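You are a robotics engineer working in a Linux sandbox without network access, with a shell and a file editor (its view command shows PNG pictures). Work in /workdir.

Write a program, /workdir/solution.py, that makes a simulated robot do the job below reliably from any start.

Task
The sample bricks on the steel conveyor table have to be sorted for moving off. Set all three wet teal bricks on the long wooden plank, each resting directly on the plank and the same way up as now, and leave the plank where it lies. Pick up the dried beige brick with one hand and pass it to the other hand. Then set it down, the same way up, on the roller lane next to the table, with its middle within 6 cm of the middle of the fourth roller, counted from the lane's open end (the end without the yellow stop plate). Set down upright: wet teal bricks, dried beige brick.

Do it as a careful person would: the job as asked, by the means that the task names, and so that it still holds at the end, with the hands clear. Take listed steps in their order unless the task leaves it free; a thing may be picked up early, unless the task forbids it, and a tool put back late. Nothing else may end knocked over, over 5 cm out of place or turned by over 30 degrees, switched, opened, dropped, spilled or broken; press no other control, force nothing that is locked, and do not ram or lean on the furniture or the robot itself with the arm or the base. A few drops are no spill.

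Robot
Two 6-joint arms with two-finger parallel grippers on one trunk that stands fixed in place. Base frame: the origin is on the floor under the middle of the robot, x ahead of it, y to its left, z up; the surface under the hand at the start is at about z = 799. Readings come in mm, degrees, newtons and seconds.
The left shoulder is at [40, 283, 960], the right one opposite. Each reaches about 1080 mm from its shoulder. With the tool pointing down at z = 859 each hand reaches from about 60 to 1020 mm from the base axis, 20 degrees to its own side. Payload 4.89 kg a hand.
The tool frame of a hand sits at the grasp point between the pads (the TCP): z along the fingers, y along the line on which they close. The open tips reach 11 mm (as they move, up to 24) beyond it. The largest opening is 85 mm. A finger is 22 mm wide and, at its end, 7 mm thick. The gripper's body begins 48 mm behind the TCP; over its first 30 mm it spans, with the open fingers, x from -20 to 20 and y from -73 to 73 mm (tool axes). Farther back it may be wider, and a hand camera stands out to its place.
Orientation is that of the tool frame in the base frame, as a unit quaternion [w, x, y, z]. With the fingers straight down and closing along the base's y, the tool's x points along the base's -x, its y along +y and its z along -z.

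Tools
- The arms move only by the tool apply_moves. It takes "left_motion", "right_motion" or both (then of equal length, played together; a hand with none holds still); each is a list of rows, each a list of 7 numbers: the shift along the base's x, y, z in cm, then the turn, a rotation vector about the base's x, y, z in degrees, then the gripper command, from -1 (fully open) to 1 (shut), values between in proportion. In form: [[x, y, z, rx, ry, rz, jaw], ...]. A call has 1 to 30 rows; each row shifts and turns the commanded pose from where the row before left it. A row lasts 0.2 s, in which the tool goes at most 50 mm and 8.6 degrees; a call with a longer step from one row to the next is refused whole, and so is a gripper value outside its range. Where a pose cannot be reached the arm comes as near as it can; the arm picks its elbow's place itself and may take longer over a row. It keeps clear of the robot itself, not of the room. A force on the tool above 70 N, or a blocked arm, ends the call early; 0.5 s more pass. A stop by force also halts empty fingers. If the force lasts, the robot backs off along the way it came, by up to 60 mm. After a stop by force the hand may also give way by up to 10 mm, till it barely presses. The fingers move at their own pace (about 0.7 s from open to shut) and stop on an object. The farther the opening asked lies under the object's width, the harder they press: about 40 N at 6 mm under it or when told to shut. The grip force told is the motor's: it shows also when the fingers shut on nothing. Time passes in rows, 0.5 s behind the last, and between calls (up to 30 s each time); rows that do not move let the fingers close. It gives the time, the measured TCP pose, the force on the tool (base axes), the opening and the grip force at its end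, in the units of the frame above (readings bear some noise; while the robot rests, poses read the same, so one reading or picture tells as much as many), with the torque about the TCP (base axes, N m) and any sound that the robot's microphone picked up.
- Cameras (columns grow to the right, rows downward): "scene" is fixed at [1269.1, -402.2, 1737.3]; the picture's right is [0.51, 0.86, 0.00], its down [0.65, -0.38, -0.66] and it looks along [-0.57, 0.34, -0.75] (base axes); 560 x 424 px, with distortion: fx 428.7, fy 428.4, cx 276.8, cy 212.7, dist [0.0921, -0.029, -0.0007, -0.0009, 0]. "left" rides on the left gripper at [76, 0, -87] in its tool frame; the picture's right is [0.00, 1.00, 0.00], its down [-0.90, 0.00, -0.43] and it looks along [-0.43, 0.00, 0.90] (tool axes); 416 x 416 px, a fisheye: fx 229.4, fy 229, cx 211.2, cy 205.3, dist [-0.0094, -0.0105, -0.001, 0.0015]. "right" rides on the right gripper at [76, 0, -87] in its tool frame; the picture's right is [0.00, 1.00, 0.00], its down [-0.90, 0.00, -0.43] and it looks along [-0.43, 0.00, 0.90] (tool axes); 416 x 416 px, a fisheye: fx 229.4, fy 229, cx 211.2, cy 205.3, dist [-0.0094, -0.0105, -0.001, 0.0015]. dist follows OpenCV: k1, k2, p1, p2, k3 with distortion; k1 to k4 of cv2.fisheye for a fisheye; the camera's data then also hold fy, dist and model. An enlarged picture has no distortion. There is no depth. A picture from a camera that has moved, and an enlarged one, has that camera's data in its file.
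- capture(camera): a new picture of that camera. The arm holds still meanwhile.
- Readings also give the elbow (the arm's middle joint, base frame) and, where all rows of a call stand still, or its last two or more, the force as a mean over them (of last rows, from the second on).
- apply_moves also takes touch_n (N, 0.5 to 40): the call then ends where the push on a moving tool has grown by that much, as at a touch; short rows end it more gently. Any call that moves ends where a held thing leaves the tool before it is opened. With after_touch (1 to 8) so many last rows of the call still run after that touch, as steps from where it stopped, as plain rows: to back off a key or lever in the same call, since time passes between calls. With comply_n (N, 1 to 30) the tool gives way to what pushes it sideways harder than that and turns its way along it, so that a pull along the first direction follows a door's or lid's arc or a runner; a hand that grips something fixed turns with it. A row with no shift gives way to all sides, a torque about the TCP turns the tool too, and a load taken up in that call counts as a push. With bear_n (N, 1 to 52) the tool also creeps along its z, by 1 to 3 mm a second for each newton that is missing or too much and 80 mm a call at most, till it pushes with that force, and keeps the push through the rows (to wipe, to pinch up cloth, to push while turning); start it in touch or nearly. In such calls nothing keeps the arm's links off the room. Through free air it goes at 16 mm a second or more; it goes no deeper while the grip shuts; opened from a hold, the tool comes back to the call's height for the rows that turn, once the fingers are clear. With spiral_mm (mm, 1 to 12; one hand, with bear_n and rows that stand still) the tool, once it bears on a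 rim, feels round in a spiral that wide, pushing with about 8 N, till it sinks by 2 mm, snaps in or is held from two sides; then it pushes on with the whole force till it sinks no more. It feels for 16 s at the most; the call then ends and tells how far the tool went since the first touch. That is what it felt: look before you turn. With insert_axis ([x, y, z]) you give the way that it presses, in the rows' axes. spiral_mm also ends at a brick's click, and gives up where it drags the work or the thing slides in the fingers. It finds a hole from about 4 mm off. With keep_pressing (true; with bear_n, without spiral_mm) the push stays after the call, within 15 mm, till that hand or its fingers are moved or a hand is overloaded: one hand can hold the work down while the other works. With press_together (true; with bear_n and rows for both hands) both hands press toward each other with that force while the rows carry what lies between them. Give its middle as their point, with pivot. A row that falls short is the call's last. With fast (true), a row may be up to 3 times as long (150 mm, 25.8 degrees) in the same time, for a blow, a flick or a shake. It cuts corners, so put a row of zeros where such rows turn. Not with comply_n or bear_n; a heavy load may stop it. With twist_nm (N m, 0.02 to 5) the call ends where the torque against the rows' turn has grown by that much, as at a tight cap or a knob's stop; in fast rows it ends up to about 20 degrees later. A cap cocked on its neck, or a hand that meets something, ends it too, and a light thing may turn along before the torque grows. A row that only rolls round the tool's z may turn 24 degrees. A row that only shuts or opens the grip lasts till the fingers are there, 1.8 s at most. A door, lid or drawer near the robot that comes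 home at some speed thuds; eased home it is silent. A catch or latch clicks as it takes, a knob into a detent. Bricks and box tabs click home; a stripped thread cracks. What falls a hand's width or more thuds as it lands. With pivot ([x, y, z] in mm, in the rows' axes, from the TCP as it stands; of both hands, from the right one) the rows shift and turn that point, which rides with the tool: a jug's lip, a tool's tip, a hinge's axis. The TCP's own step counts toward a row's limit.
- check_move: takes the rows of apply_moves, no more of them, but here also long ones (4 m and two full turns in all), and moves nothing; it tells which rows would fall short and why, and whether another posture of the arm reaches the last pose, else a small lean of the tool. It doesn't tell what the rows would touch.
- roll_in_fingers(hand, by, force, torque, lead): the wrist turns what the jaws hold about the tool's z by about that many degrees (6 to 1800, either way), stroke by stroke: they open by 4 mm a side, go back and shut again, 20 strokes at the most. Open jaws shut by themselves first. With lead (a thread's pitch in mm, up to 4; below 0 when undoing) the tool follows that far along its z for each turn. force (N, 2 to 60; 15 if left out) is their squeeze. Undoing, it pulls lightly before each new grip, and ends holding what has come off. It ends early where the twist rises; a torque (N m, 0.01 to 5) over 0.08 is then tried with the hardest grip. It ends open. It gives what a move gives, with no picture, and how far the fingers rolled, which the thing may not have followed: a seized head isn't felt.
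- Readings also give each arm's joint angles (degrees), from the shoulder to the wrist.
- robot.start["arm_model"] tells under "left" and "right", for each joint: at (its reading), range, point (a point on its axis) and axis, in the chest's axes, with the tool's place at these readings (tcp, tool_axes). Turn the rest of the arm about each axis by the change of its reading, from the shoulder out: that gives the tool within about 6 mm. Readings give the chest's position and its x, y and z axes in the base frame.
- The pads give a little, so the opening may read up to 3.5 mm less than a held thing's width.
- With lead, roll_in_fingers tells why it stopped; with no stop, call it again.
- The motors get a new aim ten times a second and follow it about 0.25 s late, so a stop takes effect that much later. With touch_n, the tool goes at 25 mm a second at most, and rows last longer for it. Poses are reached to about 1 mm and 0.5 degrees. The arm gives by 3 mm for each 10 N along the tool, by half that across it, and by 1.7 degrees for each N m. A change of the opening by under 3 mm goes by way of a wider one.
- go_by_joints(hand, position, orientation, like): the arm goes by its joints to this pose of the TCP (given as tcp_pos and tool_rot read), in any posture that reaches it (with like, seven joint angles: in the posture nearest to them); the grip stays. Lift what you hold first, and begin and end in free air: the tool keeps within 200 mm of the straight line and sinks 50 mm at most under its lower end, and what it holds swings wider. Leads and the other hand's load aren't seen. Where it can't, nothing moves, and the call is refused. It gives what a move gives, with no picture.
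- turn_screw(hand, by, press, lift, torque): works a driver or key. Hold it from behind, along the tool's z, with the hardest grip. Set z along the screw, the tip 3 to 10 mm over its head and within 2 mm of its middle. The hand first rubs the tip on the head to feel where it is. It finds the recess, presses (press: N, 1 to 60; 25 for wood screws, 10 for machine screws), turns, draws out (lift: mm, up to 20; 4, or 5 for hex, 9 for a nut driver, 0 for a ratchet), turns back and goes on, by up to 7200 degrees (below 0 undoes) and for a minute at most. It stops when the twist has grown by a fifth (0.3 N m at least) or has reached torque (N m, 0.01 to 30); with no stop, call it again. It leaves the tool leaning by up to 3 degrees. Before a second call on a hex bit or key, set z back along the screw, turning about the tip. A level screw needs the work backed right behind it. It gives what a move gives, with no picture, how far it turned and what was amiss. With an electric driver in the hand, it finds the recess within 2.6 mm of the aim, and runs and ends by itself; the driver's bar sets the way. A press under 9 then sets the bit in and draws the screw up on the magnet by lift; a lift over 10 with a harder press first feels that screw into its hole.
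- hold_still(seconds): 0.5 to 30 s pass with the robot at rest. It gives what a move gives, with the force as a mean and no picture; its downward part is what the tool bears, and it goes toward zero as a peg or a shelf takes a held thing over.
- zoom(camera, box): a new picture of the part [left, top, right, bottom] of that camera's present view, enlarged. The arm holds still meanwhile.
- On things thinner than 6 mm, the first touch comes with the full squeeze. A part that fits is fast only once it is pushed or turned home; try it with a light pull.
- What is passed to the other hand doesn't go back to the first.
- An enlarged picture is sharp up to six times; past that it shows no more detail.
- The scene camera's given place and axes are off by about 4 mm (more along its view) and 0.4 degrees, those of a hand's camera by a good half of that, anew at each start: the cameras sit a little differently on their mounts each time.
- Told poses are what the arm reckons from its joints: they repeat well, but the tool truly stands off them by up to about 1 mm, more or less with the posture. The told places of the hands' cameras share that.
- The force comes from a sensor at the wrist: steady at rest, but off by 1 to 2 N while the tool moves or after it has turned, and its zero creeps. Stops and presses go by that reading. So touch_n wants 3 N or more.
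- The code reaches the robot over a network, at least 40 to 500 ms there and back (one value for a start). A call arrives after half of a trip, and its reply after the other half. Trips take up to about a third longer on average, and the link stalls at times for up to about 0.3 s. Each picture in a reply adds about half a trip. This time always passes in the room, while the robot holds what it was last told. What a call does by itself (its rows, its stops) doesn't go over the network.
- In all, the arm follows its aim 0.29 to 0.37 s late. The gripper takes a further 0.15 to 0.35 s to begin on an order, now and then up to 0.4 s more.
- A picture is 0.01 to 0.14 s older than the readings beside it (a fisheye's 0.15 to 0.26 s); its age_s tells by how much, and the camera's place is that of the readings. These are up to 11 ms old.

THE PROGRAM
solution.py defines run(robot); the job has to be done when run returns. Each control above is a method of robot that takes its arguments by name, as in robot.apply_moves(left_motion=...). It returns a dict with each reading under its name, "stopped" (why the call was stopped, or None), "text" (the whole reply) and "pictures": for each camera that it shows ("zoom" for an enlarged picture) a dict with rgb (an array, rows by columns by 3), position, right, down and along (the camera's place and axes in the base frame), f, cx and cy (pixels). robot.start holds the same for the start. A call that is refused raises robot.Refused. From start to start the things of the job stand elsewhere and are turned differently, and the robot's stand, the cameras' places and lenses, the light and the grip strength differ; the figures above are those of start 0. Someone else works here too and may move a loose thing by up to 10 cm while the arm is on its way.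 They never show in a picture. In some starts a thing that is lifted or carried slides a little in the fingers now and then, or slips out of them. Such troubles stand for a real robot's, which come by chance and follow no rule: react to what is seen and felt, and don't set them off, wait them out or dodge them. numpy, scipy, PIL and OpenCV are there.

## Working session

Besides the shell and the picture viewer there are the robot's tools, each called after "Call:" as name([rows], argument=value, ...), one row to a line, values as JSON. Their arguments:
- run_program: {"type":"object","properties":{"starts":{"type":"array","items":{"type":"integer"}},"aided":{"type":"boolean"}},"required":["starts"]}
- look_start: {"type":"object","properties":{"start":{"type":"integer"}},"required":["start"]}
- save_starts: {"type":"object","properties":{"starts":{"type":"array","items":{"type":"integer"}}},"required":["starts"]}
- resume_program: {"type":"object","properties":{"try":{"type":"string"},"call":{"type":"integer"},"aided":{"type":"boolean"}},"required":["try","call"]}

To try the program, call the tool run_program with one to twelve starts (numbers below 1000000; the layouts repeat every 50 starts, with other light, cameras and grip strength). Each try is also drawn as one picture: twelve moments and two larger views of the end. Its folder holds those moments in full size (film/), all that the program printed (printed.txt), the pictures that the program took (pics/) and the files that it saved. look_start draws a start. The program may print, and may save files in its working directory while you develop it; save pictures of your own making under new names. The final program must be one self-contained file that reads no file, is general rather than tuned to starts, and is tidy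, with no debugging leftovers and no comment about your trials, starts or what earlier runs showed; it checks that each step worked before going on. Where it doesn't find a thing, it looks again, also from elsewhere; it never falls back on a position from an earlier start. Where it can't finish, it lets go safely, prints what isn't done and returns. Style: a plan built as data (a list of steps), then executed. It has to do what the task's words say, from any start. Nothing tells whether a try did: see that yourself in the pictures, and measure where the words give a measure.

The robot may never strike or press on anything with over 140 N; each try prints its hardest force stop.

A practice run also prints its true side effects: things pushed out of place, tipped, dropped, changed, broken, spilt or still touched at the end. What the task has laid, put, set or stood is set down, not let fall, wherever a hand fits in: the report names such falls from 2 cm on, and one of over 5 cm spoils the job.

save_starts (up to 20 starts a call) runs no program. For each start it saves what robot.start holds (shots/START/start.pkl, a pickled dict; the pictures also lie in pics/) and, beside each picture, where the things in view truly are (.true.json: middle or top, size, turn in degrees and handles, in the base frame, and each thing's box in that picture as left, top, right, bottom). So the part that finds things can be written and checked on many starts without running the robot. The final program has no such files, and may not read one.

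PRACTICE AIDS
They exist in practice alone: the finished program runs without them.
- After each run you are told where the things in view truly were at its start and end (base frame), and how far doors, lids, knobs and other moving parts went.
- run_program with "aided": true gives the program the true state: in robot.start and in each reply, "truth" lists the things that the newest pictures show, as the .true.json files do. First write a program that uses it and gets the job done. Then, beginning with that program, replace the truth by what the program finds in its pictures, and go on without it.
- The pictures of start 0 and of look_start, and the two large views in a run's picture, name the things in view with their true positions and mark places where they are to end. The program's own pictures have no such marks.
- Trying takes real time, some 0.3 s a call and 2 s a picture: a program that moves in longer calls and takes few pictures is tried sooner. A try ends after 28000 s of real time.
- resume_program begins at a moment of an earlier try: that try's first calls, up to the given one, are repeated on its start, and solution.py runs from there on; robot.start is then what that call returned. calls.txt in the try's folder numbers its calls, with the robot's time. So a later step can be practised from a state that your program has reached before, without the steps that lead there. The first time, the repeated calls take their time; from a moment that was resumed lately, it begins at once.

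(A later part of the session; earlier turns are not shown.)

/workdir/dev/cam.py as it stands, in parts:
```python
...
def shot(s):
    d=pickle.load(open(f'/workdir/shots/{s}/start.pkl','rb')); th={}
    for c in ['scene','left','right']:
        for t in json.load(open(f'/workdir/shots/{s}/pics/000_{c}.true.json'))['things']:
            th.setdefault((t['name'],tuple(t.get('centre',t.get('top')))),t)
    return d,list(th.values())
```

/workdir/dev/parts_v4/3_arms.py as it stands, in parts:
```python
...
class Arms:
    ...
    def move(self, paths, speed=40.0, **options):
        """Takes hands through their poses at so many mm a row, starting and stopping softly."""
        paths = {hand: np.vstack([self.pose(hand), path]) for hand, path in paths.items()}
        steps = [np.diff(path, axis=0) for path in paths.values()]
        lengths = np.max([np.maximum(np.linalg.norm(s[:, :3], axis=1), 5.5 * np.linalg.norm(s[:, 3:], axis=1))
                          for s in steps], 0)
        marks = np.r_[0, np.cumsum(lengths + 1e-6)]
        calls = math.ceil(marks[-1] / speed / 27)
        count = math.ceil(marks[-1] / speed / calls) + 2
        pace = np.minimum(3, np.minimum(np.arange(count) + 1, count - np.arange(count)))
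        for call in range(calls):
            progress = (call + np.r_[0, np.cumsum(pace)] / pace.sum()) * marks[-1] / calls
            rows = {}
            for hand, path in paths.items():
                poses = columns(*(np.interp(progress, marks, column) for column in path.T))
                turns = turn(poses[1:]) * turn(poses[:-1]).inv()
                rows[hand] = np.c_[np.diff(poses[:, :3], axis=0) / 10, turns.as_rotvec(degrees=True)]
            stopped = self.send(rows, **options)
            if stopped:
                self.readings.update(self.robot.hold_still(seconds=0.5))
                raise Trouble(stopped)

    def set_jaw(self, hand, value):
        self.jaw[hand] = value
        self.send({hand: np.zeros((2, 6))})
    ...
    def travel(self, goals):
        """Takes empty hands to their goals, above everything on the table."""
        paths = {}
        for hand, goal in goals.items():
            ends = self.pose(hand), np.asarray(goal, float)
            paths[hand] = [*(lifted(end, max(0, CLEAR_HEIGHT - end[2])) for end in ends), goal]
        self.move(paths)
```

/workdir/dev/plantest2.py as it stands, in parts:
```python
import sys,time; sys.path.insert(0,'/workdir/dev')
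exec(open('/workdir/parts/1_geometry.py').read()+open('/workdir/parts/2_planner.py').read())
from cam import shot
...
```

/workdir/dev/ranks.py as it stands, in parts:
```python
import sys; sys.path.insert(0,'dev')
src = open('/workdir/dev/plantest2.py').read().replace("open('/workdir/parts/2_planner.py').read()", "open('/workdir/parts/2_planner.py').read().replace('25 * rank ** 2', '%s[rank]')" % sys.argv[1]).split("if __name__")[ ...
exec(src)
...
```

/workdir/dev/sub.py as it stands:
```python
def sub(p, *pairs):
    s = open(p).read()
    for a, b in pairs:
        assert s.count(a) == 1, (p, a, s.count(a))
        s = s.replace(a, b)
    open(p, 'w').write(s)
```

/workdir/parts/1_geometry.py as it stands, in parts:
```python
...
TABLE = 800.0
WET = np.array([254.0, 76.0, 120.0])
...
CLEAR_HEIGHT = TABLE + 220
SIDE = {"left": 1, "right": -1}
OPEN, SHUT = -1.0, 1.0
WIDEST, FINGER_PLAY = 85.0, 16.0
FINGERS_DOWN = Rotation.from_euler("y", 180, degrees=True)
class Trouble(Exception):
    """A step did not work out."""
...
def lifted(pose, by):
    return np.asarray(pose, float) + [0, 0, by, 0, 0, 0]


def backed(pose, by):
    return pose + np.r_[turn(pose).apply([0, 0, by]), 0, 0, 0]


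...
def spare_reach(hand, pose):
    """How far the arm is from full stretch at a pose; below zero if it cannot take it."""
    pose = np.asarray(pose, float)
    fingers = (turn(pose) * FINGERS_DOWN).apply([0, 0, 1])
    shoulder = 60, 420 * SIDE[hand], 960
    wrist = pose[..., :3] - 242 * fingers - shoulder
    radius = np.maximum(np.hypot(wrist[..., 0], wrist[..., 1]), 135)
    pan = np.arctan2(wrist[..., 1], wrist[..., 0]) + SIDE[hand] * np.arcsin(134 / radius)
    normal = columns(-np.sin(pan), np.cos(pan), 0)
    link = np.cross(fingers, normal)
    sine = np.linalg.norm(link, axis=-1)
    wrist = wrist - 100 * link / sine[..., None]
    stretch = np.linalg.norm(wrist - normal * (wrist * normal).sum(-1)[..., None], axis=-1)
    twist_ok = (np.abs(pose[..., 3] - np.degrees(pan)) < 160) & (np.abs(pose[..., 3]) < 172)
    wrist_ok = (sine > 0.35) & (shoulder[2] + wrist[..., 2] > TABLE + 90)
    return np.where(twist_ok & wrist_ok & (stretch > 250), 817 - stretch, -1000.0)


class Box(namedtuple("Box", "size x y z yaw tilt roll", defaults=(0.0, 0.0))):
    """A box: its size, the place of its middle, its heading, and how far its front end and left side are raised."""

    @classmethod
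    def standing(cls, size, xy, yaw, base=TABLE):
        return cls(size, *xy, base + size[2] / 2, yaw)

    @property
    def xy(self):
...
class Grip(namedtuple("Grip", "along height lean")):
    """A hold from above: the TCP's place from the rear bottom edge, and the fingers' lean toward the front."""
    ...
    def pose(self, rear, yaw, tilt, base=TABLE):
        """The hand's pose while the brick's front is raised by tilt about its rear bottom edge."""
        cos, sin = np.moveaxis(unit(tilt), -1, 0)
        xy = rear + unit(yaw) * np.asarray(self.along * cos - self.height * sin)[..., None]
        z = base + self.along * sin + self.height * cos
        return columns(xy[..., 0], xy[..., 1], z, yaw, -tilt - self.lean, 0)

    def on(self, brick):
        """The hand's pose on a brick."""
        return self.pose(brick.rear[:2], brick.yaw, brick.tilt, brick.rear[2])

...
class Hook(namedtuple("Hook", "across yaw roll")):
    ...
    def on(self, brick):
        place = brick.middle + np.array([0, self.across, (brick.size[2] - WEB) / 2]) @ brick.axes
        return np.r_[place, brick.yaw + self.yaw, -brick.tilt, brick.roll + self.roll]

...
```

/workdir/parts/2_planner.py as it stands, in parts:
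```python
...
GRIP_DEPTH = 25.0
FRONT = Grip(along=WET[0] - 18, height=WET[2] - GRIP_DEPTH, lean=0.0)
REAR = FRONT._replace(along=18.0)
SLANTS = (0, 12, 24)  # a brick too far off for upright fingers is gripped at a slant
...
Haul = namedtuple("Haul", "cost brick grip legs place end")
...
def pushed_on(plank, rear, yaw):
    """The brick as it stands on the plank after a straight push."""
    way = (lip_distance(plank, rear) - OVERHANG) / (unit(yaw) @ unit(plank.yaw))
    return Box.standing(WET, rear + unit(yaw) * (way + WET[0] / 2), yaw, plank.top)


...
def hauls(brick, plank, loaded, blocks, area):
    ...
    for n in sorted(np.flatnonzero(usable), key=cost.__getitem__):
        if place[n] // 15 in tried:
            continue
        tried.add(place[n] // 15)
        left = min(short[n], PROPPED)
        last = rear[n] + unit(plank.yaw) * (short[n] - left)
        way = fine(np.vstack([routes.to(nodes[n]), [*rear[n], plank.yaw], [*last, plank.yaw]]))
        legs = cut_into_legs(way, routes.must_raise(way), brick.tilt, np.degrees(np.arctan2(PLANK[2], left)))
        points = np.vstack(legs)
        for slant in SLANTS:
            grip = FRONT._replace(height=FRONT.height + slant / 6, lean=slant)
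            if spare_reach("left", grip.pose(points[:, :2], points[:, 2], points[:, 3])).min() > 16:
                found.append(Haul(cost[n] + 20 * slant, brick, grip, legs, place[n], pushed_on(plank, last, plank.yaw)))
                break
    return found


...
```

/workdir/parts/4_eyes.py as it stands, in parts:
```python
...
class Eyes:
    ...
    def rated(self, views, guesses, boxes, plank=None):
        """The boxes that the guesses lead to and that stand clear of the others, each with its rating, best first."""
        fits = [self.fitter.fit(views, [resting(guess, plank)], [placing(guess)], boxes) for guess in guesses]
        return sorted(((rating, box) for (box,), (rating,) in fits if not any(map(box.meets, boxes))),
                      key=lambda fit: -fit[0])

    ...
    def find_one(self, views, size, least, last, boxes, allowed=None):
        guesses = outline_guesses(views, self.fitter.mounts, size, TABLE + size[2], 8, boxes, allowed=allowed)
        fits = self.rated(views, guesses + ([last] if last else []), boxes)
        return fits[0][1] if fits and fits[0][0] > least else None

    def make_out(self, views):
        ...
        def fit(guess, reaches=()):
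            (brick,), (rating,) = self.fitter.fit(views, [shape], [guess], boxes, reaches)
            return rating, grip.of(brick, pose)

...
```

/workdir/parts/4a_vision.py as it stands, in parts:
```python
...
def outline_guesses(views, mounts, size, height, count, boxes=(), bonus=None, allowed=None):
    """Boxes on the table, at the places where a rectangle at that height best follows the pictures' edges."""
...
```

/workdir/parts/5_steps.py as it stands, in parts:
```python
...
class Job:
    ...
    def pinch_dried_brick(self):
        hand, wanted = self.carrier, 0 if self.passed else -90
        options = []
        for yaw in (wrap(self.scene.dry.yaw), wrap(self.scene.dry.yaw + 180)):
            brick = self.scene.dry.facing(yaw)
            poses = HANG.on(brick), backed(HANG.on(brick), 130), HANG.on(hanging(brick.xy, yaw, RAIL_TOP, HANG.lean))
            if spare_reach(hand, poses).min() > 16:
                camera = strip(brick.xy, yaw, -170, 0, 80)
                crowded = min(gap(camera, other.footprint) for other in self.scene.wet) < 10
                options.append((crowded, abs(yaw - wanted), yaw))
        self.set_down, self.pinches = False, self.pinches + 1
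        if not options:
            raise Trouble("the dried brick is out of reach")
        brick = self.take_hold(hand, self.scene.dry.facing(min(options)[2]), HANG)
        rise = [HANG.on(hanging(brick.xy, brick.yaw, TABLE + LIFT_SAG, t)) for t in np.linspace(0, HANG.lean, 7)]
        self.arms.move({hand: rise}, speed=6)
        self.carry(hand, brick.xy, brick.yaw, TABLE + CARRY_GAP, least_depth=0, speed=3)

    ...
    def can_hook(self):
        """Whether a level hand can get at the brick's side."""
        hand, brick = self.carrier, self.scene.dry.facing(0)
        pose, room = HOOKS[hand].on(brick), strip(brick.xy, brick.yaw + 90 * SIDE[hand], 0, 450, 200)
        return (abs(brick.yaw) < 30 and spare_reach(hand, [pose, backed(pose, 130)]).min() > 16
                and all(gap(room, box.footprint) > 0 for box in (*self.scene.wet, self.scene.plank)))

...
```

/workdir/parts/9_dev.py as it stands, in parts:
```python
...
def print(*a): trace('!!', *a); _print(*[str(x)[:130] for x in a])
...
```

View /workdir/dev/v.png

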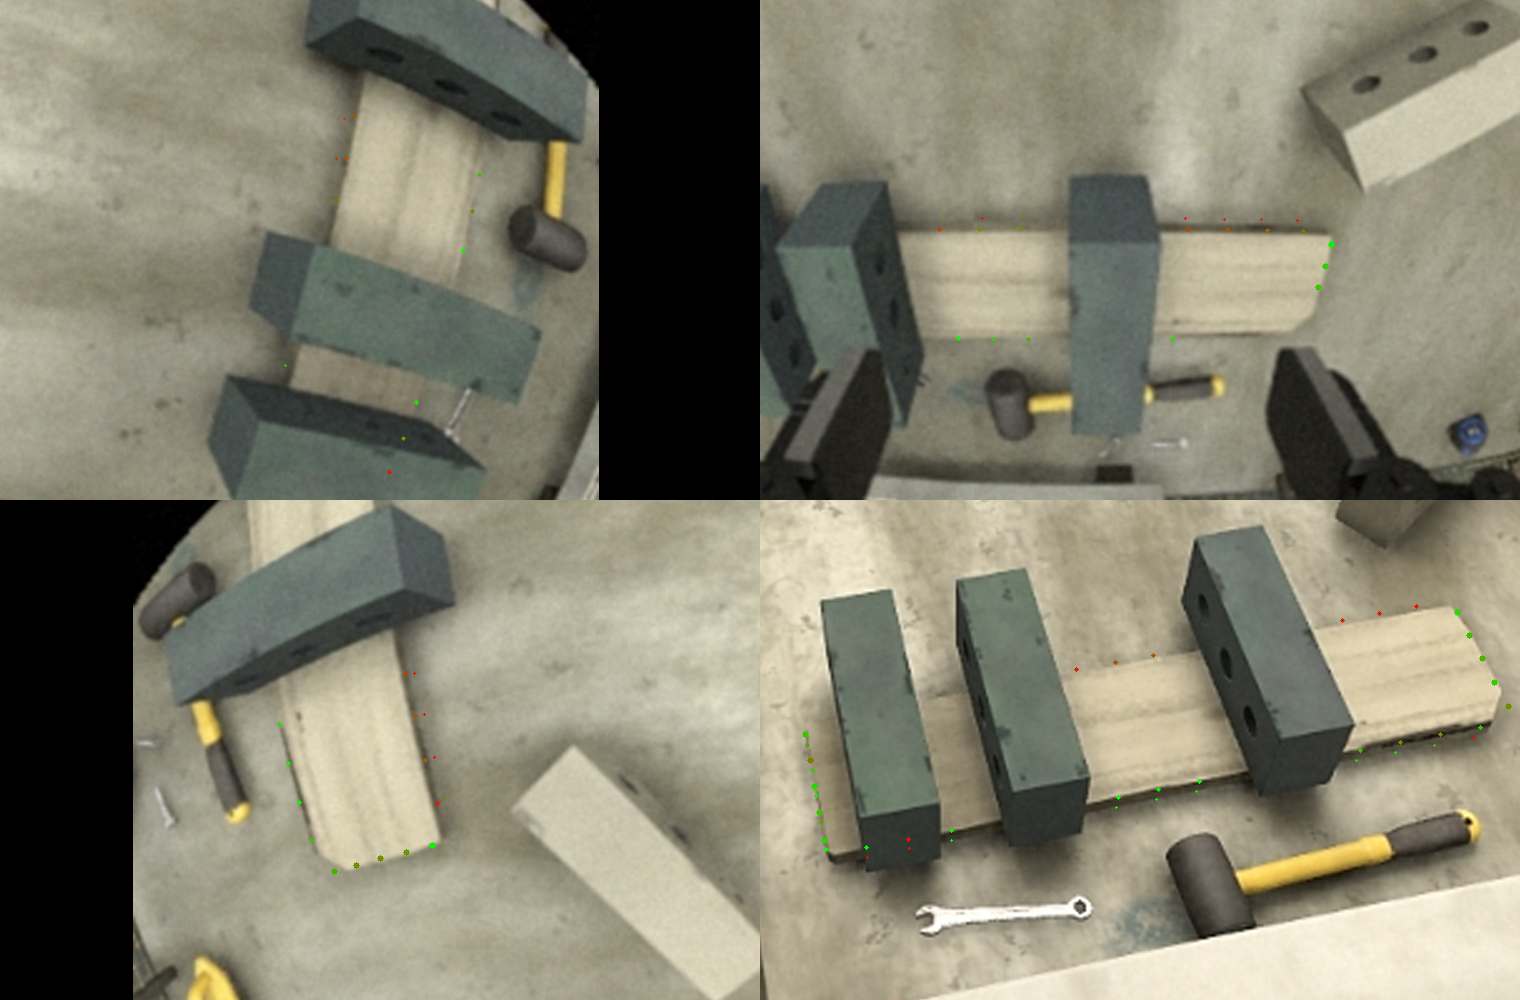

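```bash
cd /workdir; python3 - <<'E'
import sys; sys.path.insert(0,'dev')
from cam import shot
import numpy as np
out=[]
for s in range(30):
    d,tr=shot(s); p=[t for t in tr if 'plank' in t['name']][0]
    row=[s,p['centre'][0]]
    for n in ('mallet','spanner'):
        m=[t for t in tr if n in t['name']]
        if m:
            m=m[0]; a=np.radians(m['yaw']); ext=(abs(np.cos(a))*m['size'][0]+abs(np.sin(a))*m['size'][1])/2
            row.append(round(m['centre'][0]-ext-p['centre'][0]-108))
    out.append(row)
print(out); print(m, [t for t in tr if 'mallet' in t['name']])
E
python3 - <<'E'
import sys; sys.path.insert(0, '/workdir/dev')
from sub import sub
import os; os.chdir('/workdir')
sub('parts/4_eyes.py',
('''        guesses = outline_guesses(views, self.fitter.mounts, size, TABLE + size[2], 8, boxes, allowed=allowed)
        fits = self.rated(views, guesses + ([last] if last else []), boxes)
        return fits[0][1] if fits and fits[0][0] > least else None
''', '''        """The best box of that size. One that stands where it was last seen has to show less clearly."""
        guesses = outline_guesses(views, self.fitter.mounts, size, TABLE + size[2], 8, boxes, allowed=allowed)
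        fits = self.rated(views, guesses, boxes)
        fits += [(rating + 0.12 * (math.dist(box.xy, last.xy) < 8), box)
                 for rating, box in self.rated(views, [last] if last else [], boxes)]
        rating, box = max(fits, key=lambda fit: fit[0], default=(0, None))
        return box if rating > least else None
'''))
sub('parts/1_geometry.py',
('''class Box(namedtuple''', '''def drawn_in(hand, pose):
    """The pose, moved toward the shoulder for as far as the arm needs to take it with ease."""
    inward = np.r_[SHOULDERS[hand][:2] - pose[:2], 0, 0, 0, 0]
    nearer = pose + np.arange(0, 150, 5)[:, None] * inward / np.linalg.norm(inward)
    return nearer[np.argmax(spare_reach(hand, nearer) > SPARE_REACH)]


class Box(namedtuple'''),
('''    shoulder = 60, 420 * SIDE[hand], 960
    wrist = pose[..., :3] - 242 * fingers - shoulder
''', '''    wrist = pose[..., :3] - 242 * fingers - SHOULDERS[hand]
'''),
("(shoulder[2] + wrist[..., 2] > TABLE + 90)", "(SHOULDERS[hand][2] + wrist[..., 2] > TABLE + 90)"),
('''OPEN, SHUT = -1.0, 1.0
''', '''SHOULDERS = {hand: np.array([60.0, 420.0 * side, 960.0]) for hand, side in SIDE.items()}
SPARE_REACH = 16.0
OPEN, SHUT = -1.0, 1.0
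'''))
sub('parts/3_arms.py',
('''                raise Trouble(stopped)
''', '''                raise Trouble(stopped)
        if any(math.dist(self.pose(hand)[:3], path[-1, :3]) > 25 for hand, path in paths.items()):
            raise Trouble("the arm falls short")
'''),
('''            ends = self.pose(hand), np.asarray(goal, float)
            paths[hand] = [*(lifted(end, max(0, CLEAR_HEIGHT - end[2])) for end in ends), goal]
''', '''            above = [lifted(end, max(0, CLEAR_HEIGHT - end[2])) for end in (self.pose(hand), goal)]
            paths[hand] = [drawn_in(hand, pose) for pose in (*above, np.asarray(goal, float))]
'''))
sub('parts/2_planner.py',
("REAR = FRONT._replace(along=18.0)", "REAR = Grip(along=22.0, height=WET[2] - GRIP_DEPTH + 2, lean=12.0)"),
('''        points = np.vstack(legs)
        for slant in SLANTS:
            grip = FRONT._replace(height=FRONT.height + slant / 6, lean=slant)
            if spare_reach("left", grip.pose(points[:, :2], points[:, 2], points[:, 3])).min() > 16:
                found.append(Haul(cost[n] + 20 * slant, brick, grip, legs, place[n], pushed_on(plank, last, plank.yaw)))
                break
''', '''        points, end = np.vstack(legs), pushed_on(plank, last, plank.yaw)
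        for slant in SLANTS:
            grip = FRONT._replace(height=FRONT.height + slant / 6, lean=slant)
            poses = grip.pose(points[:, :2], points[:, 2], points[:, 3])
            free = [backed(pose, 55) for pose in (poses[0], poses[-1], REAR.on(end))]
            if spare_reach("left", np.vstack([poses, free])).min() > SPARE_REACH:
                found.append(Haul(cost[n] + 20 * slant, brick, grip, legs, place[n], end))
                break
'''))
sub('parts/5_steps.py', ("spare_reach(hand, poses).min() > 16", "spare_reach(hand, poses).min() > SPARE_REACH"), ("backed(pose, 130)]).min() > 16", "backed(pose, 130)]).min() > SPARE_REACH"))
E
sh dev/build.sh dev; python3 dev/plantest4.py 0 30 | cut -c1-150 | grep -v ' s0.* s0.* s0'; python3 dev/sv.py 032
```

```text
[[0, 889.0], [1, 795.0], [2, 830.0], [3, 903.0], [4, 830.0], [5, 955.0], [6, 820.0], [7, 880.0], [8, 817.0], [9, 988.0], [10, 785.0], [11, 937.0], [12, 830.0], [13, 880.0], [14, 795.0], [15, 880.0], [16, 836.0], [17, 780.0], [18, 830.0], [19, 830.0], [20, 823.0, 27, 42], [21, 830.0, 20], [22, 800.0], [23, 965.0], [24, 830.0, 20], [25, 780.0], [26, 920.0], [27, 830.0], [28, 780.0], [29, 794.0]]
[] []
2 3 4 [830. 425.] ['c290 y424 0>-1 n5 pts31 up10 s0', 'c349 y257 -16>-137 n5 pts40 up10 s0', 'c2305 y-43 19>-301 n11 pts262 up54 s12']
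3 3 6 [903. 379.] ['c424 y475 29>52 n5 pts51 up10 s0', 'c1366 y216 -101>-91 n7 pts147 up47 s0', 'c1454 y-67 -9>-301 n5 pts179 up10 s12']
5 3 4 [955. 300.] ['c473 y358 -23>108 n5 pts61 up10 s0', 'c429 y123 -12>-151 n5 pts53 up10 s0', 'c1322 y-71 -6>-301 n5 pts146 up10 s12']
9 3 3 [988. 300.] ['c801 y218 2>-13 n9 pts111 up15 s0', 'c1175 y93 -3>-163 n5 pts111 up10 s12', 'c891 y-10 -1>-296 n5 pts80 up10 s12']
21 mean [2.  2.1 2.1 2.1 2.8] max [3 3 3 4 5]
```

```bash
cd /workdir; ls; ls parts dev; wc -l parts/*; cat dev/build.sh; cat dev/sumry.sh
```

```text
dev
parts
pics
runs
shots
solution.py
start0
dev:
aided.py
bad_drop.pkl
bad_move.pkl
base.py
build.sh
cam.py
ctest.py
data.py
etest.py
exp1.py
exp2.py
exp3.py
exp4.py
exp5.py
exp6.py
exp7.py
final_v1.py
g2.py
g3.py
g4.py
g5.py
g6.py
gather.py
gev.py
grid.py
gsel.py
gset.py
gtest.py
gvar.py
hole.py
lane0.py
lane1.py
links.py
m0.png
m1.png
m2.png
m3.png
m4.png
o1.txt
o2.txt
ov.py
p3.py
p4.py
parts_v1
parts_v2
parts_v3
parts_v4
plantest.py
plantest2.py
plantest3.py
plantest4.py
ranks.py
sheet.py
sub.py
summ.py
sumry.sh
sv.py
sv2.py
sv3.py
t.py
v.png
vtest.py
vtest2.py

parts:
0_head.py
1_geometry.py
2_planner.py
3_arms.py
4_eyes.py
4a_vision.py
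5_steps.py
9_dev.py
    5 parts/0_head.py
  266 parts/1_geometry.py
  207 parts/2_planner.py
   99 parts/3_arms.py
  130 parts/4_eyes.py
  252 parts/4a_vision.py
  364 parts/5_steps.py
   72 parts/9_dev.py
 1395 total
cd /workdir/parts
python3 - $1 <<'P'
import sys
names = '1_geometry 2_planner 3_arms 4a_vision 4_eyes 5_steps'.split() + (['9_dev'] if sys.argv[1] == 'dev' else [])
read = lambda n: open(n + '.py').read().strip('\n')
open('../solution.py', 'w').write(read('0_head') + '\n' + '\n\n\n'.join(map(read, names)) + '\n')
P
python3 -B -c "import sys; sys.path.insert(0,'..'); import solution"
# troubles with context for a run pattern
for r in /workdir/runs/$1*; do echo "== $r g$(grep -m1 -o ' g [0-9]*' $r/trace.txt)  F0 $(grep survey $r/trace.txt | sed 's/.*F0//' | tr -d '\n' | sed 's/  */ /g' | cut -c1-150)"; grep -v relax $r/trace.txt | grep '^!!\|STOP\|KEPT\|MISSING' | cut -c1-190 | uniq | head -${2:-12}; done
```

```bash
cd /workdir; cat parts/0_head.py parts/1_geometry.py parts/2_planner.py
```

```text
"""Sets three wet bricks on a plank, and passes a dried brick from hand to hand onto a roller lane.

The things are found by fitting boxes to the cameras' pictures. PLAN, at the end of
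this file, lists the steps; the first one that is not yet done is always taken next.
"""
import itertools
import math
from collections import Counter, namedtuple
from contextlib import suppress

import cv2
import numpy as np
from scipy.sparse import coo_matrix
from scipy.sparse.csgraph import dijkstra
from scipy.spatial.transform import Rotation

# Lengths are in mm, angles in degrees, forces in N; all in the base frame.
TABLE = 800.0
WET = np.array([254.0, 76.0, 120.0])
DRY = np.array([239.0, 71.0, 113.0])
WEB = 41.6  # from the dried brick's top down to a finger that bears in its middle hole
PRY = 2.4  # the degrees by which that web leans between the fingers for each mm that they open farther
PLANK = np.array([160.0, 740.0, 22.0])
LANE = np.array([540.0, 360.0, 30.0])
ROLLER_RADIUS, ROLLER_PITCH, ROLLER_LENGTH = 20.0, 44.0, 330.0
RAIL_TOP = TABLE + LANE[2]
CLEAR_HEIGHT = TABLE + 220
SIDE = {"left": 1, "right": -1}
SHOULDERS = {hand: np.array([60.0, 420.0 * side, 960.0]) for hand, side in SIDE.items()}
SPARE_REACH = 16.0
OPEN, SHUT = -1.0, 1.0
WIDEST, FINGER_PLAY = 85.0, 16.0
FINGERS_DOWN = Rotation.from_euler("y", 180, degrees=True)


class Trouble(Exception):
    """A step did not work out."""


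# ---------------------------------------------------------------- geometry
# A pose is [x, y, z, yaw, pitch, roll]. A hand with all angles at zero points
# down with its camera toward the robot. A footprint is [x, y, yaw, length, width].

def turn(pose):
    return Rotation.from_euler("ZYX", np.asarray(pose, float)[..., 3:6], degrees=True)


def wrap(angle, half=180):
    return (angle + half) % (2 * half) - half


def unit(angle):
    return np.stack([np.cos(np.radians(angle)), np.sin(np.radians(angle))], -1)


def columns(*parts):
    return np.stack(np.broadcast_arrays(*parts), -1).astype(float)


def lifted(pose, by):
    return np.asarray(pose, float) + [0, 0, by, 0, 0, 0]


def backed(pose, by):
    return pose + np.r_[turn(pose).apply([0, 0, by]), 0, 0, 0]


def strip(rear, yaw, start, end, width):
    """The footprint that runs from start to end along yaw, counted from the point rear."""
    middle = rear + unit(yaw) * np.asarray((start + end) / 2)[..., None]
    return columns(middle[..., 0], middle[..., 1], yaw, end - start, width)


def gap(a, b):
    """The clear distance between footprints; below zero where they overlap."""
    apart = a[..., :2] - b[..., :2]
    cos, sin = np.moveaxis(np.abs(unit(a[..., 2] - b[..., 2])), -1, 0)
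    gaps = []
    for own, other in ((a, b), (b, a)):
        for i, (p, q) in enumerate(((cos, sin), (sin, cos))):
            extent = own[..., 3 + i] + other[..., 3] * p + other[..., 4] * q
            gaps.append(np.abs((apart * unit(own[..., 2] + 90 * i)).sum(-1)) - extent / 2)
    return np.max(np.broadcast_arrays(*gaps), 0)


def spare_reach(hand, pose):
    """How far the arm is from full stretch at a pose; below zero if it cannot take it."""
    pose = np.asarray(pose, float)
    fingers = (turn(pose) * FINGERS_DOWN).apply([0, 0, 1])
    wrist = pose[..., :3] - 242 * fingers - SHOULDERS[hand]
    radius = np.maximum(np.hypot(wrist[..., 0], wrist[..., 1]), 135)
    pan = np.arctan2(wrist[..., 1], wrist[..., 0]) + SIDE[hand] * np.arcsin(134 / radius)
    normal = columns(-np.sin(pan), np.cos(pan), 0)
    link = np.cross(fingers, normal)
    sine = np.linalg.norm(link, axis=-1)
    wrist = wrist - 100 * link / sine[..., None]
    stretch = np.linalg.norm(wrist - normal * (wrist * normal).sum(-1)[..., None], axis=-1)
    twist_ok = (np.abs(pose[..., 3] - np.degrees(pan)) < 160) & (np.abs(pose[..., 3]) < 172)
    wrist_ok = (sine > 0.35) & (SHOULDERS[hand][2] + wrist[..., 2] > TABLE + 90)
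    return np.where(twist_ok & wrist_ok & (stretch > 250), 817 - stretch, -1000.0)


def drawn_in(hand, pose):
    """The pose, moved toward the shoulder for as far as the arm needs to take it with ease."""
    inward = np.r_[SHOULDERS[hand][:2] - pose[:2], 0, 0, 0, 0]
    nearer = pose + np.arange(0, 150, 5)[:, None] * inward / np.linalg.norm(inward)
    return nearer[np.argmax(spare_reach(hand, nearer) > SPARE_REACH)]


class Box(namedtuple("Box", "size x y z yaw tilt roll", defaults=(0.0, 0.0))):
    """A box: its size, the place of its middle, its heading, and how far its front end and left side are raised."""

    @classmethod
    def standing(cls, size, xy, yaw, base=TABLE):
        return cls(size, *xy, base + size[2] / 2, yaw)

    @property
    def xy(self):
        return np.array([self.x, self.y])

    @property
    def middle(self):
        return np.array([self.x, self.y, self.z])

    @property
    def axes(self):
        """The box's own axes, as rows."""
        (c, s), (ct, st), (cr, sr) = unit([self.yaw, self.tilt, self.roll])
        leaning = np.array([[ct, 0, st], [-st * sr, cr, ct * sr], [-st * cr, -sr, ct * cr]])
        return leaning @ np.array([[c, s, 0], [-s, c, 0], [0, 0, 1]])

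    @property
    def bottom(self):
        return self.z - np.abs(self.axes[:, 2]) @ self.size / 2

    @property
    def top(self):
        return 2 * self.z - self.bottom

    @property
    def rear(self):
        """Where the middle of the rear bottom edge is."""
        return self.middle - (self.size * [0.5, 0, 0.5]) @ self.axes

    @property
    def footprint(self):
        return np.array([self.x, self.y, self.yaw, np.abs(unit(self.tilt)) @ self.size[[0, 2]], self.size[1]])

    @property
    def corners(self):
        return self.middle + np.array(list(itertools.product((-0.5, 0.5), repeat=3))) * self.size @ self.axes

    def facing(self, yaw):
        """The same box, described by that one of its two headings that is nearer to yaw."""
        sign = 1 if abs(wrap(self.yaw - yaw)) < 90 else -1
        return self._replace(yaw=yaw + wrap(self.yaw - yaw, 90), tilt=sign * self.tilt, roll=sign * self.roll)

    def meets(self, other):
        """Whether two bricks would take up the same room."""
        return min(self.size[2], other.size[2]) > PLANK[2] and gap(self.footprint, other.footprint) < -10

    def hides(self, eye, points):
        """Which points lie behind this box, seen from eye."""
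        start, rays = (eye - self.middle) @ self.axes.T, (points - eye) @ self.axes.T + 1e-9
        a, b = (-self.size / 2 - start) / rays, (self.size / 2 - start) / rays
        enter, leave = np.minimum(a, b).max(-1), np.maximum(a, b).min(-1)
        return (enter < leave) & (enter < 0.99) & (leave > 0)


def lip_distance(plank, xy):
    """How far a point lies before the plank's near edge."""
    return (plank.xy - xy) @ unit(plank.yaw) - PLANK[0] / 2


def leaning(brick, plank):
    """A brick at the same place that stands on the table with one end and leans on the plank's near edge."""
    heading, brick = brick.yaw, brick.facing(plank.yaw)._replace(tilt=0.0)
    for _ in range(6):
        run = lip_distance(plank, brick.rear[:2]) / max(unit(brick.yaw) @ unit(plank.yaw), 0.3)
        brick = brick._replace(tilt=np.degrees(np.arctan2(PLANK[2], max(run, 40))))
    return brick._replace(z=brick.z + TABLE - brick.bottom).facing(heading)


def postures(brick, plank, play=20):
    """The ways in which a brick can rest at about its place: on the table, leaning on the plank, or on the plank."""
    if plank is None:
        return [brick]
    apart, before = gap(brick.footprint, plank.footprint), lip_distance(plank, brick.xy)
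    ways = ((brick, apart > -play), (leaning(brick, plank), apart < play and before > -play),
            (brick._replace(z=brick.z + PLANK[2]), apart < 0 and before < play))
    return [way for way, possible in ways if possible]


class Grip(namedtuple("Grip", "along height lean")):
    """A hold from above: the TCP's place from the rear bottom edge, and the fingers' lean toward the front."""

    slack = 0.0

    @classmethod
    def of(cls, brick, pose):
        """The hold that a hand at this pose has on a brick."""
        along, _, height = brick.axes @ (pose[:3] - brick.rear)
        return cls(along, height, -pose[4] - brick.tilt)

    def pose(self, rear, yaw, tilt, base=TABLE):
        """The hand's pose while the brick's front is raised by tilt about its rear bottom edge."""
        cos, sin = np.moveaxis(unit(tilt), -1, 0)
        xy = rear + unit(yaw) * np.asarray(self.along * cos - self.height * sin)[..., None]
        z = base + self.along * sin + self.height * cos
        return columns(xy[..., 0], xy[..., 1], z, yaw, -tilt - self.lean, 0)

    def on(self, brick):
        """The hand's pose on a brick."""
        return self.pose(brick.rear[:2], brick.yaw, brick.tilt, brick.rear[2])

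    def held(self, size, pose):
        """The brick that a hand at this pose holds."""
        brick = Box(size, 0, 0, 0, pose[3], -pose[4] - self.lean)
        return Box(size, *(pose[:3] - self.on(brick)[:3]), brick.yaw, brick.tilt)

    def width(self, size):
        return size[1]

    def depth(self, size):
        return size[2] - self.height

    def felt(self, opening):
        return self

    def slips(self, brick, slid):
        """What the hold may have become if the brick has slid down that far, and turned between the pads."""
        return [self + np.r_[slid * brick.axes[[0, 2], 2] + [along, 0], lean]
                for along, lean in itertools.product((-4, 0, 4), (-7, -3.5, 0, 3.5, 7))]


class Hook(namedtuple("Hook", "across yaw roll")):
    """A hold from the side, with one finger in a brick's middle hole and the other one on its top:
    how far the TCP is to the left of the brick's middle, and how the hand is turned against the brick."""

    lean = 0.0

    @classmethod
    def of(cls, brick, pose):
        return cls(brick.axes[1] @ (pose[:3] - brick.middle), pose[3] - brick.yaw, pose[5] - brick.roll)

    @property
    def slack(self):
        """How far the brick hangs out of square with the fingers."""
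        return wrap(self.roll, 45)

    def on(self, brick):
        place = brick.middle + np.array([0, self.across, (brick.size[2] - WEB) / 2]) @ brick.axes
        return np.r_[place, brick.yaw + self.yaw, -brick.tilt, brick.roll + self.roll]

    def held(self, size, pose):
        angles = pose[3] - self.yaw, -pose[4], pose[5] - self.roll
        return Box(size, *(pose[:3] - self.on(Box(size, 0, 0, 0, *angles))[:3]), *angles)

    def width(self, size):
        return WEB

    def depth(self, size):
        return size[1] / 2 - abs(self.across)

    def felt(self, opening):
        """A brick that hangs out of square pries the fingers apart, so their opening tells by how much."""
        return self._replace(roll=np.sign(self.roll) * (90 + PRY * max(opening - WEB, 0)))

    def slips(self, brick, slid):
        return [self + np.array([slid * np.sign(self.across), yaw, 0]) for yaw in (-3, 0, 3)]


# ---------------------------------------------------------------- routes
# The fingers cannot bear a wet brick's whole weight, so they only ever lift one end of it. The hand drags
# the brick by its front, straight on or round its rear bottom edge, and props the front on the plank's edge.
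# Then it takes the rear end, lifts that level with the plank and pushes the brick on.

GRIP_DEPTH = 25.0
FRONT = Grip(along=WET[0] - 18, height=WET[2] - GRIP_DEPTH, lean=0.0)
REAR = Grip(along=22.0, height=WET[2] - GRIP_DEPTH + 2, lean=12.0)
SLANTS = (0, 12, 24)  # a brick too far off for upright fingers is gripped at a slant
RAISED = 14.0  # a brick's tilt while its front is over, or close to, the plank or the lane
LIP_CLEARANCE = 9.0
PROPPED, OVERHANG = 212.0, 66.0  # how far a brick's rear lies before the plank's edge: when propped, and at the end
LEAST_PITCH, EASY_PITCH = 116.0, 134.0
GIVEN_UP = 1e4
Haul = namedtuple("Haul", "cost brick grip legs place end")


class Routes:
    """The cheapest ways for a brick's rear edge over a lattice of places and headings."""

    CELL = 12.0
    STEPS = np.array(sorted(
        (v for v in itertools.product(range(-4, 5), repeat=2) if math.gcd(*v) == 1),
        key=lambda v: math.atan2(v[1], v[0])))

    def __init__(self, brick, obstacles, area):
        self.start, self.obstacles = np.r_[brick.rear[:2], brick.yaw], obstacles
        axes = np.array([unit(brick.yaw), unit(brick.yaw + 90)]) * self.CELL
        corners = np.array(list(itertools.product(*np.transpose(area)))) - self.start[:2]
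        cells = corners @ np.linalg.inv(axes)
        low = np.floor(np.minimum(cells.min(0), 0)).astype(int)
        high = np.ceil(np.maximum(cells.max(0), 0)).astype(int)
        turns = np.degrees(np.arctan2(self.STEPS[:, 1], self.STEPS[:, 0]))
        i, j, k = np.meshgrid(*map(np.arange, low, high + 1), np.arange(len(turns)), indexing="ij")
        xy = self.start[:2] + columns(i, j) @ axes
        self.nodes = columns(xy[..., 0], xy[..., 1], brick.yaw + turns[k]).reshape(-1, 3)
        room = np.full(len(self.nodes), -1.0)
        start = np.ravel_multi_index((*-low, np.argmin(np.abs(turns))), i.shape)
        inside = np.all((self.nodes[:, :2] >= area[0]) & (self.nodes[:, :2] <= area[1]), 1)
        inside &= np.abs(self.nodes[:, 2]) < 150
        room[inside] = self.room(self.nodes[inside])
        room[start] = max(room[start], 0)
        toll = np.full(len(self.nodes), np.inf)
        toll[room >= 0] = self.toll(self.nodes[room >= 0], room[room >= 0])

        index = np.arange(i.size).reshape(i.shape)
        edges = []
        for n, (di, dj) in enumerate(self.STEPS):
            here = index[max(0, -di):i.shape[0] - max(0, di), max(0, -dj):i.shape[1] - max(0, dj), n].ravel()
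            there = here + (di * i.shape[1] + dj) * i.shape[2]
            edges.append((here, there, self.CELL * math.hypot(di, dj)))
            if n:
                edges.append((index[..., n - 1].ravel(), index[..., n].ravel(), 4 * (turns[n] - turns[n - 1])))
        a, b, cost = map(np.concatenate, zip(*((a, b, (toll[a] + toll[b]) / 2 * d) for a, b, d in edges)))
        free = np.isfinite(cost)
        graph = coo_matrix((cost[free], (a[free], b[free])), shape=(i.size, i.size)).tocsr()
        self.cost, self.before = dijkstra(graph, False, start, True)

    def toll(self, nodes, room):
        """The cost of a mm of way: higher close to other things, with the front raised, and at the end of reach."""
        reach = spare_reach("left", FRONT.pose(nodes[:, :2], nodes[:, 2], 0))
        return 1 + 2 * np.clip(1 - room / 25, 0, 1) + 1.5 * self.must_raise(nodes) + np.clip(2 - reach / 15, 0, 12)

    def must_raise(self, nodes):
        shape = strip(nodes[:, :2], nodes[:, 2], 0, WET[0], WET[1])
        return np.any([gap(shape, other.footprint) < 12 for other in self.obstacles if other.top <= RAIL_TOP], 0)

    def room(self, nodes):
        """The clearance to spare. Near the start a brick may stay as close to a thing as it stood."""
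        away = np.linalg.norm((nodes - self.start) * [1, 1, 3], axis=-1)
        slope = np.tan(np.radians(RAISED))
        room = np.full(away.shape, 99.0)
        for other in self.obstacles:
            height = other.top - TABLE
            span = -min(height, WET[2]) * slope, min((height + LIP_CLEARANCE) / slope, WET[0])
            at_start = gap(strip(self.start[:2], self.start[2], *span, WET[1]), other.footprint)
            margin = np.minimum(20 if height > 60 else 8, at_start - 2 + 0.04 * away)
            shape = strip(nodes[..., :2], nodes[..., 2], *span, WET[1])
            room = np.minimum(room, gap(shape, other.footprint) - margin)
        return room

    def to(self, node):
        """The corners of the way to a node."""
        way = []
        while node >= 0:
            way.insert(0, self.nodes[node])
            node = self.before[node]
        turning = [a[2] != b[2] for a, b in zip(way, way[1:])]
        corners = [way[n] for n in range(1, len(turning)) if turning[n] != turning[n - 1]]
        return np.array([way[0], *corners, way[-1]])


def fine(route):
    """A route with points every few mm."""
    points = [route[0]]
    for a, b in zip(route, route[1:]):
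        points.extend(np.linspace(a, b, 2 + int(np.abs((b - a) / [6, 6, 1.5]).max()))[1:])
    return np.array(points)


def cut_into_legs(way, raised, first_tilt, last_tilt):
    """Legs of points [x, y, yaw, tilt]. The tilt changes on the spot; with the front raised, the legs are short."""
    tilts = np.where(raised[:-1] | raised[1:], max(RAISED, first_tilt + 6), 0)
    legs, before = [], first_tilt
    for run in np.split(np.arange(len(tilts)), np.flatnonzero(np.diff(tilts)) + 1):
        tilt = tilts[run[0]]
        legs.append(columns(*way[run[0]], np.linspace(before, tilt, 5)))
        legs += np.array_split(columns(*way[run + 1].T, tilt), math.ceil(len(run) / 20) if tilt else 1)
        before = tilt
    return legs + [columns(*way[-1], np.linspace(before, last_tilt, 5))]


def place_on(plank, xy):
    """How far along the plank a point lies."""
    return (xy - plank.xy) @ unit(plank.yaw + 90)


def pushed_on(plank, rear, yaw):
    """The brick as it stands on the plank after a straight push."""
    way = (lip_distance(plank, rear) - OVERHANG) / (unit(yaw) @ unit(plank.yaw))
    return Box.standing(WET, rear + unit(yaw) * (way + WET[0] / 2), yaw, plank.top)


def room_to_push(plank, rear, yaw, blocks):
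    """The clearance of the lane along which a brick is pushed onto the plank."""
    lane = strip(rear, yaw, -30, lip_distance(plank, rear) + PLANK[0] + 30, WET[1])
    return np.min([gap(lane, other.footprint) for other in blocks], 0)


def fingers_fit(brick, grip, blocks):
    fingers = strip(brick.rear[:2], brick.yaw, grip.along - 15, grip.along + 15, 102)
    return all(gap(fingers, other.footprint) > 0 for other in blocks if other.top > RAIL_TOP)


def hauls(brick, plank, loaded, blocks, area):
    """The cheapest haul of a brick, front first, to each free place at the plank's edge."""
    blocks = blocks + loaded
    if not fingers_fit(brick, FRONT, blocks):
        return []
    routes = Routes(brick, blocks + [plank], area)
    nodes = np.flatnonzero(np.isfinite(routes.cost) & (np.abs(routes.nodes[:, 2] - plank.yaw) < 7.5))
    rear = routes.nodes[nodes, :2]
    short, place = lip_distance(plank, rear), place_on(plank, rear)
    room = room_to_push(plank, rear, plank.yaw, blocks)
    pitch = np.abs(place[:, None] - [place_on(plank, other.xy) for other in loaded]).min(1, initial=EASY_PITCH)
    cost = routes.cost[nodes] + short * (1 + 2 * np.clip(1 - (room - 20) / 25, 0, 1))
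    cost += 4 * np.abs(routes.nodes[nodes, 2] - plank.yaw) + 6 * (EASY_PITCH - pitch)
    usable = (short > 160) & (np.abs(place) < PLANK[1] / 2 - WET[1] / 2 - 30) & (room > 18) & (pitch >= LEAST_PITCH)
    usable &= routes.room(columns(rear[:, 0], rear[:, 1], plank.yaw)) >= 0
    found, tried = [], set()
    for n in sorted(np.flatnonzero(usable), key=cost.__getitem__):
        if place[n] // 15 in tried:
            continue
        tried.add(place[n] // 15)
        left = min(short[n], PROPPED)
        last = rear[n] + unit(plank.yaw) * (short[n] - left)
        way = fine(np.vstack([routes.to(nodes[n]), [*rear[n], plank.yaw], [*last, plank.yaw]]))
        legs = cut_into_legs(way, routes.must_raise(way), brick.tilt, np.degrees(np.arctan2(PLANK[2], left)))
        points, end = np.vstack(legs), pushed_on(plank, last, plank.yaw)
        for slant in SLANTS:
            grip = FRONT._replace(height=FRONT.height + slant / 6, lean=slant)
            poses = grip.pose(points[:, :2], points[:, 2], points[:, 3])
            free = [backed(pose, 55) for pose in (poses[0], poses[-1], REAR.on(end))]
            if spare_reach("left", np.vstack([poses, free])).min() > SPARE_REACH:
                found.append(Haul(cost[n] + 20 * slant, brick, grip, legs, place[n], end))
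                break
    return found


def plan_hauls(waiting, loaded, plank, blocks, area):
    """Hauls, in their order, that bring as many of the waiting bricks onto the plank as can be."""

    def choices(n, standing, others):
        headings = [wrap(waiting[n].yaw + half) for half in (0, 180)]
        bricks = [waiting[n].facing(yaw) for yaw in headings if abs(yaw) < 140]
        return [haul for brick in bricks if brick.tilt >= 0 for haul in
                hauls(brick, plank, standing, blocks + [waiting[m] for m in others], area)]

    def outlook(rest, taken):
        """What the rest would cost if no other brick stood in their way."""
        if not rest:
            return 0
        costs = [haul.cost + outlook(rest[1:], taken + [haul.place]) for haul in unhindered[rest[0]]
                 if all(abs(haul.place - place) >= LEAST_PITCH + 6 for place in taken)]
        return min(costs, default=GIVEN_UP * len(rest))

    def search(rest, standing):
        taken = [place_on(plank, brick.xy) for brick in standing]
        options = []
        for n in rest:
            others = [m for m in rest if m != n]
            options += [(haul.cost + outlook(others, taken + [haul.place]), haul, others)
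                        for haul in choices(n, standing, others)]
        best, tried = (GIVEN_UP * len(rest), []), []
        for bound, haul, others in sorted(options, key=lambda option: option[0]):
            if bound > 0.85 * best[0] and best[1] or len(tried) == 4:
                break
            if not any(others == o and abs(haul.place - place) < 70 for o, place in tried):
                tried.append((others, haul.place))
                cost, plan = search(others, standing + [haul.end])
                best = min(best, (haul.cost + cost, [haul] + plan), key=lambda result: result[0])
        return best

    unhindered = [choices(n, loaded, []) for n in range(len(waiting))] if len(waiting) > 1 else None
    return search(list(range(len(waiting))), loaded)[1]
```

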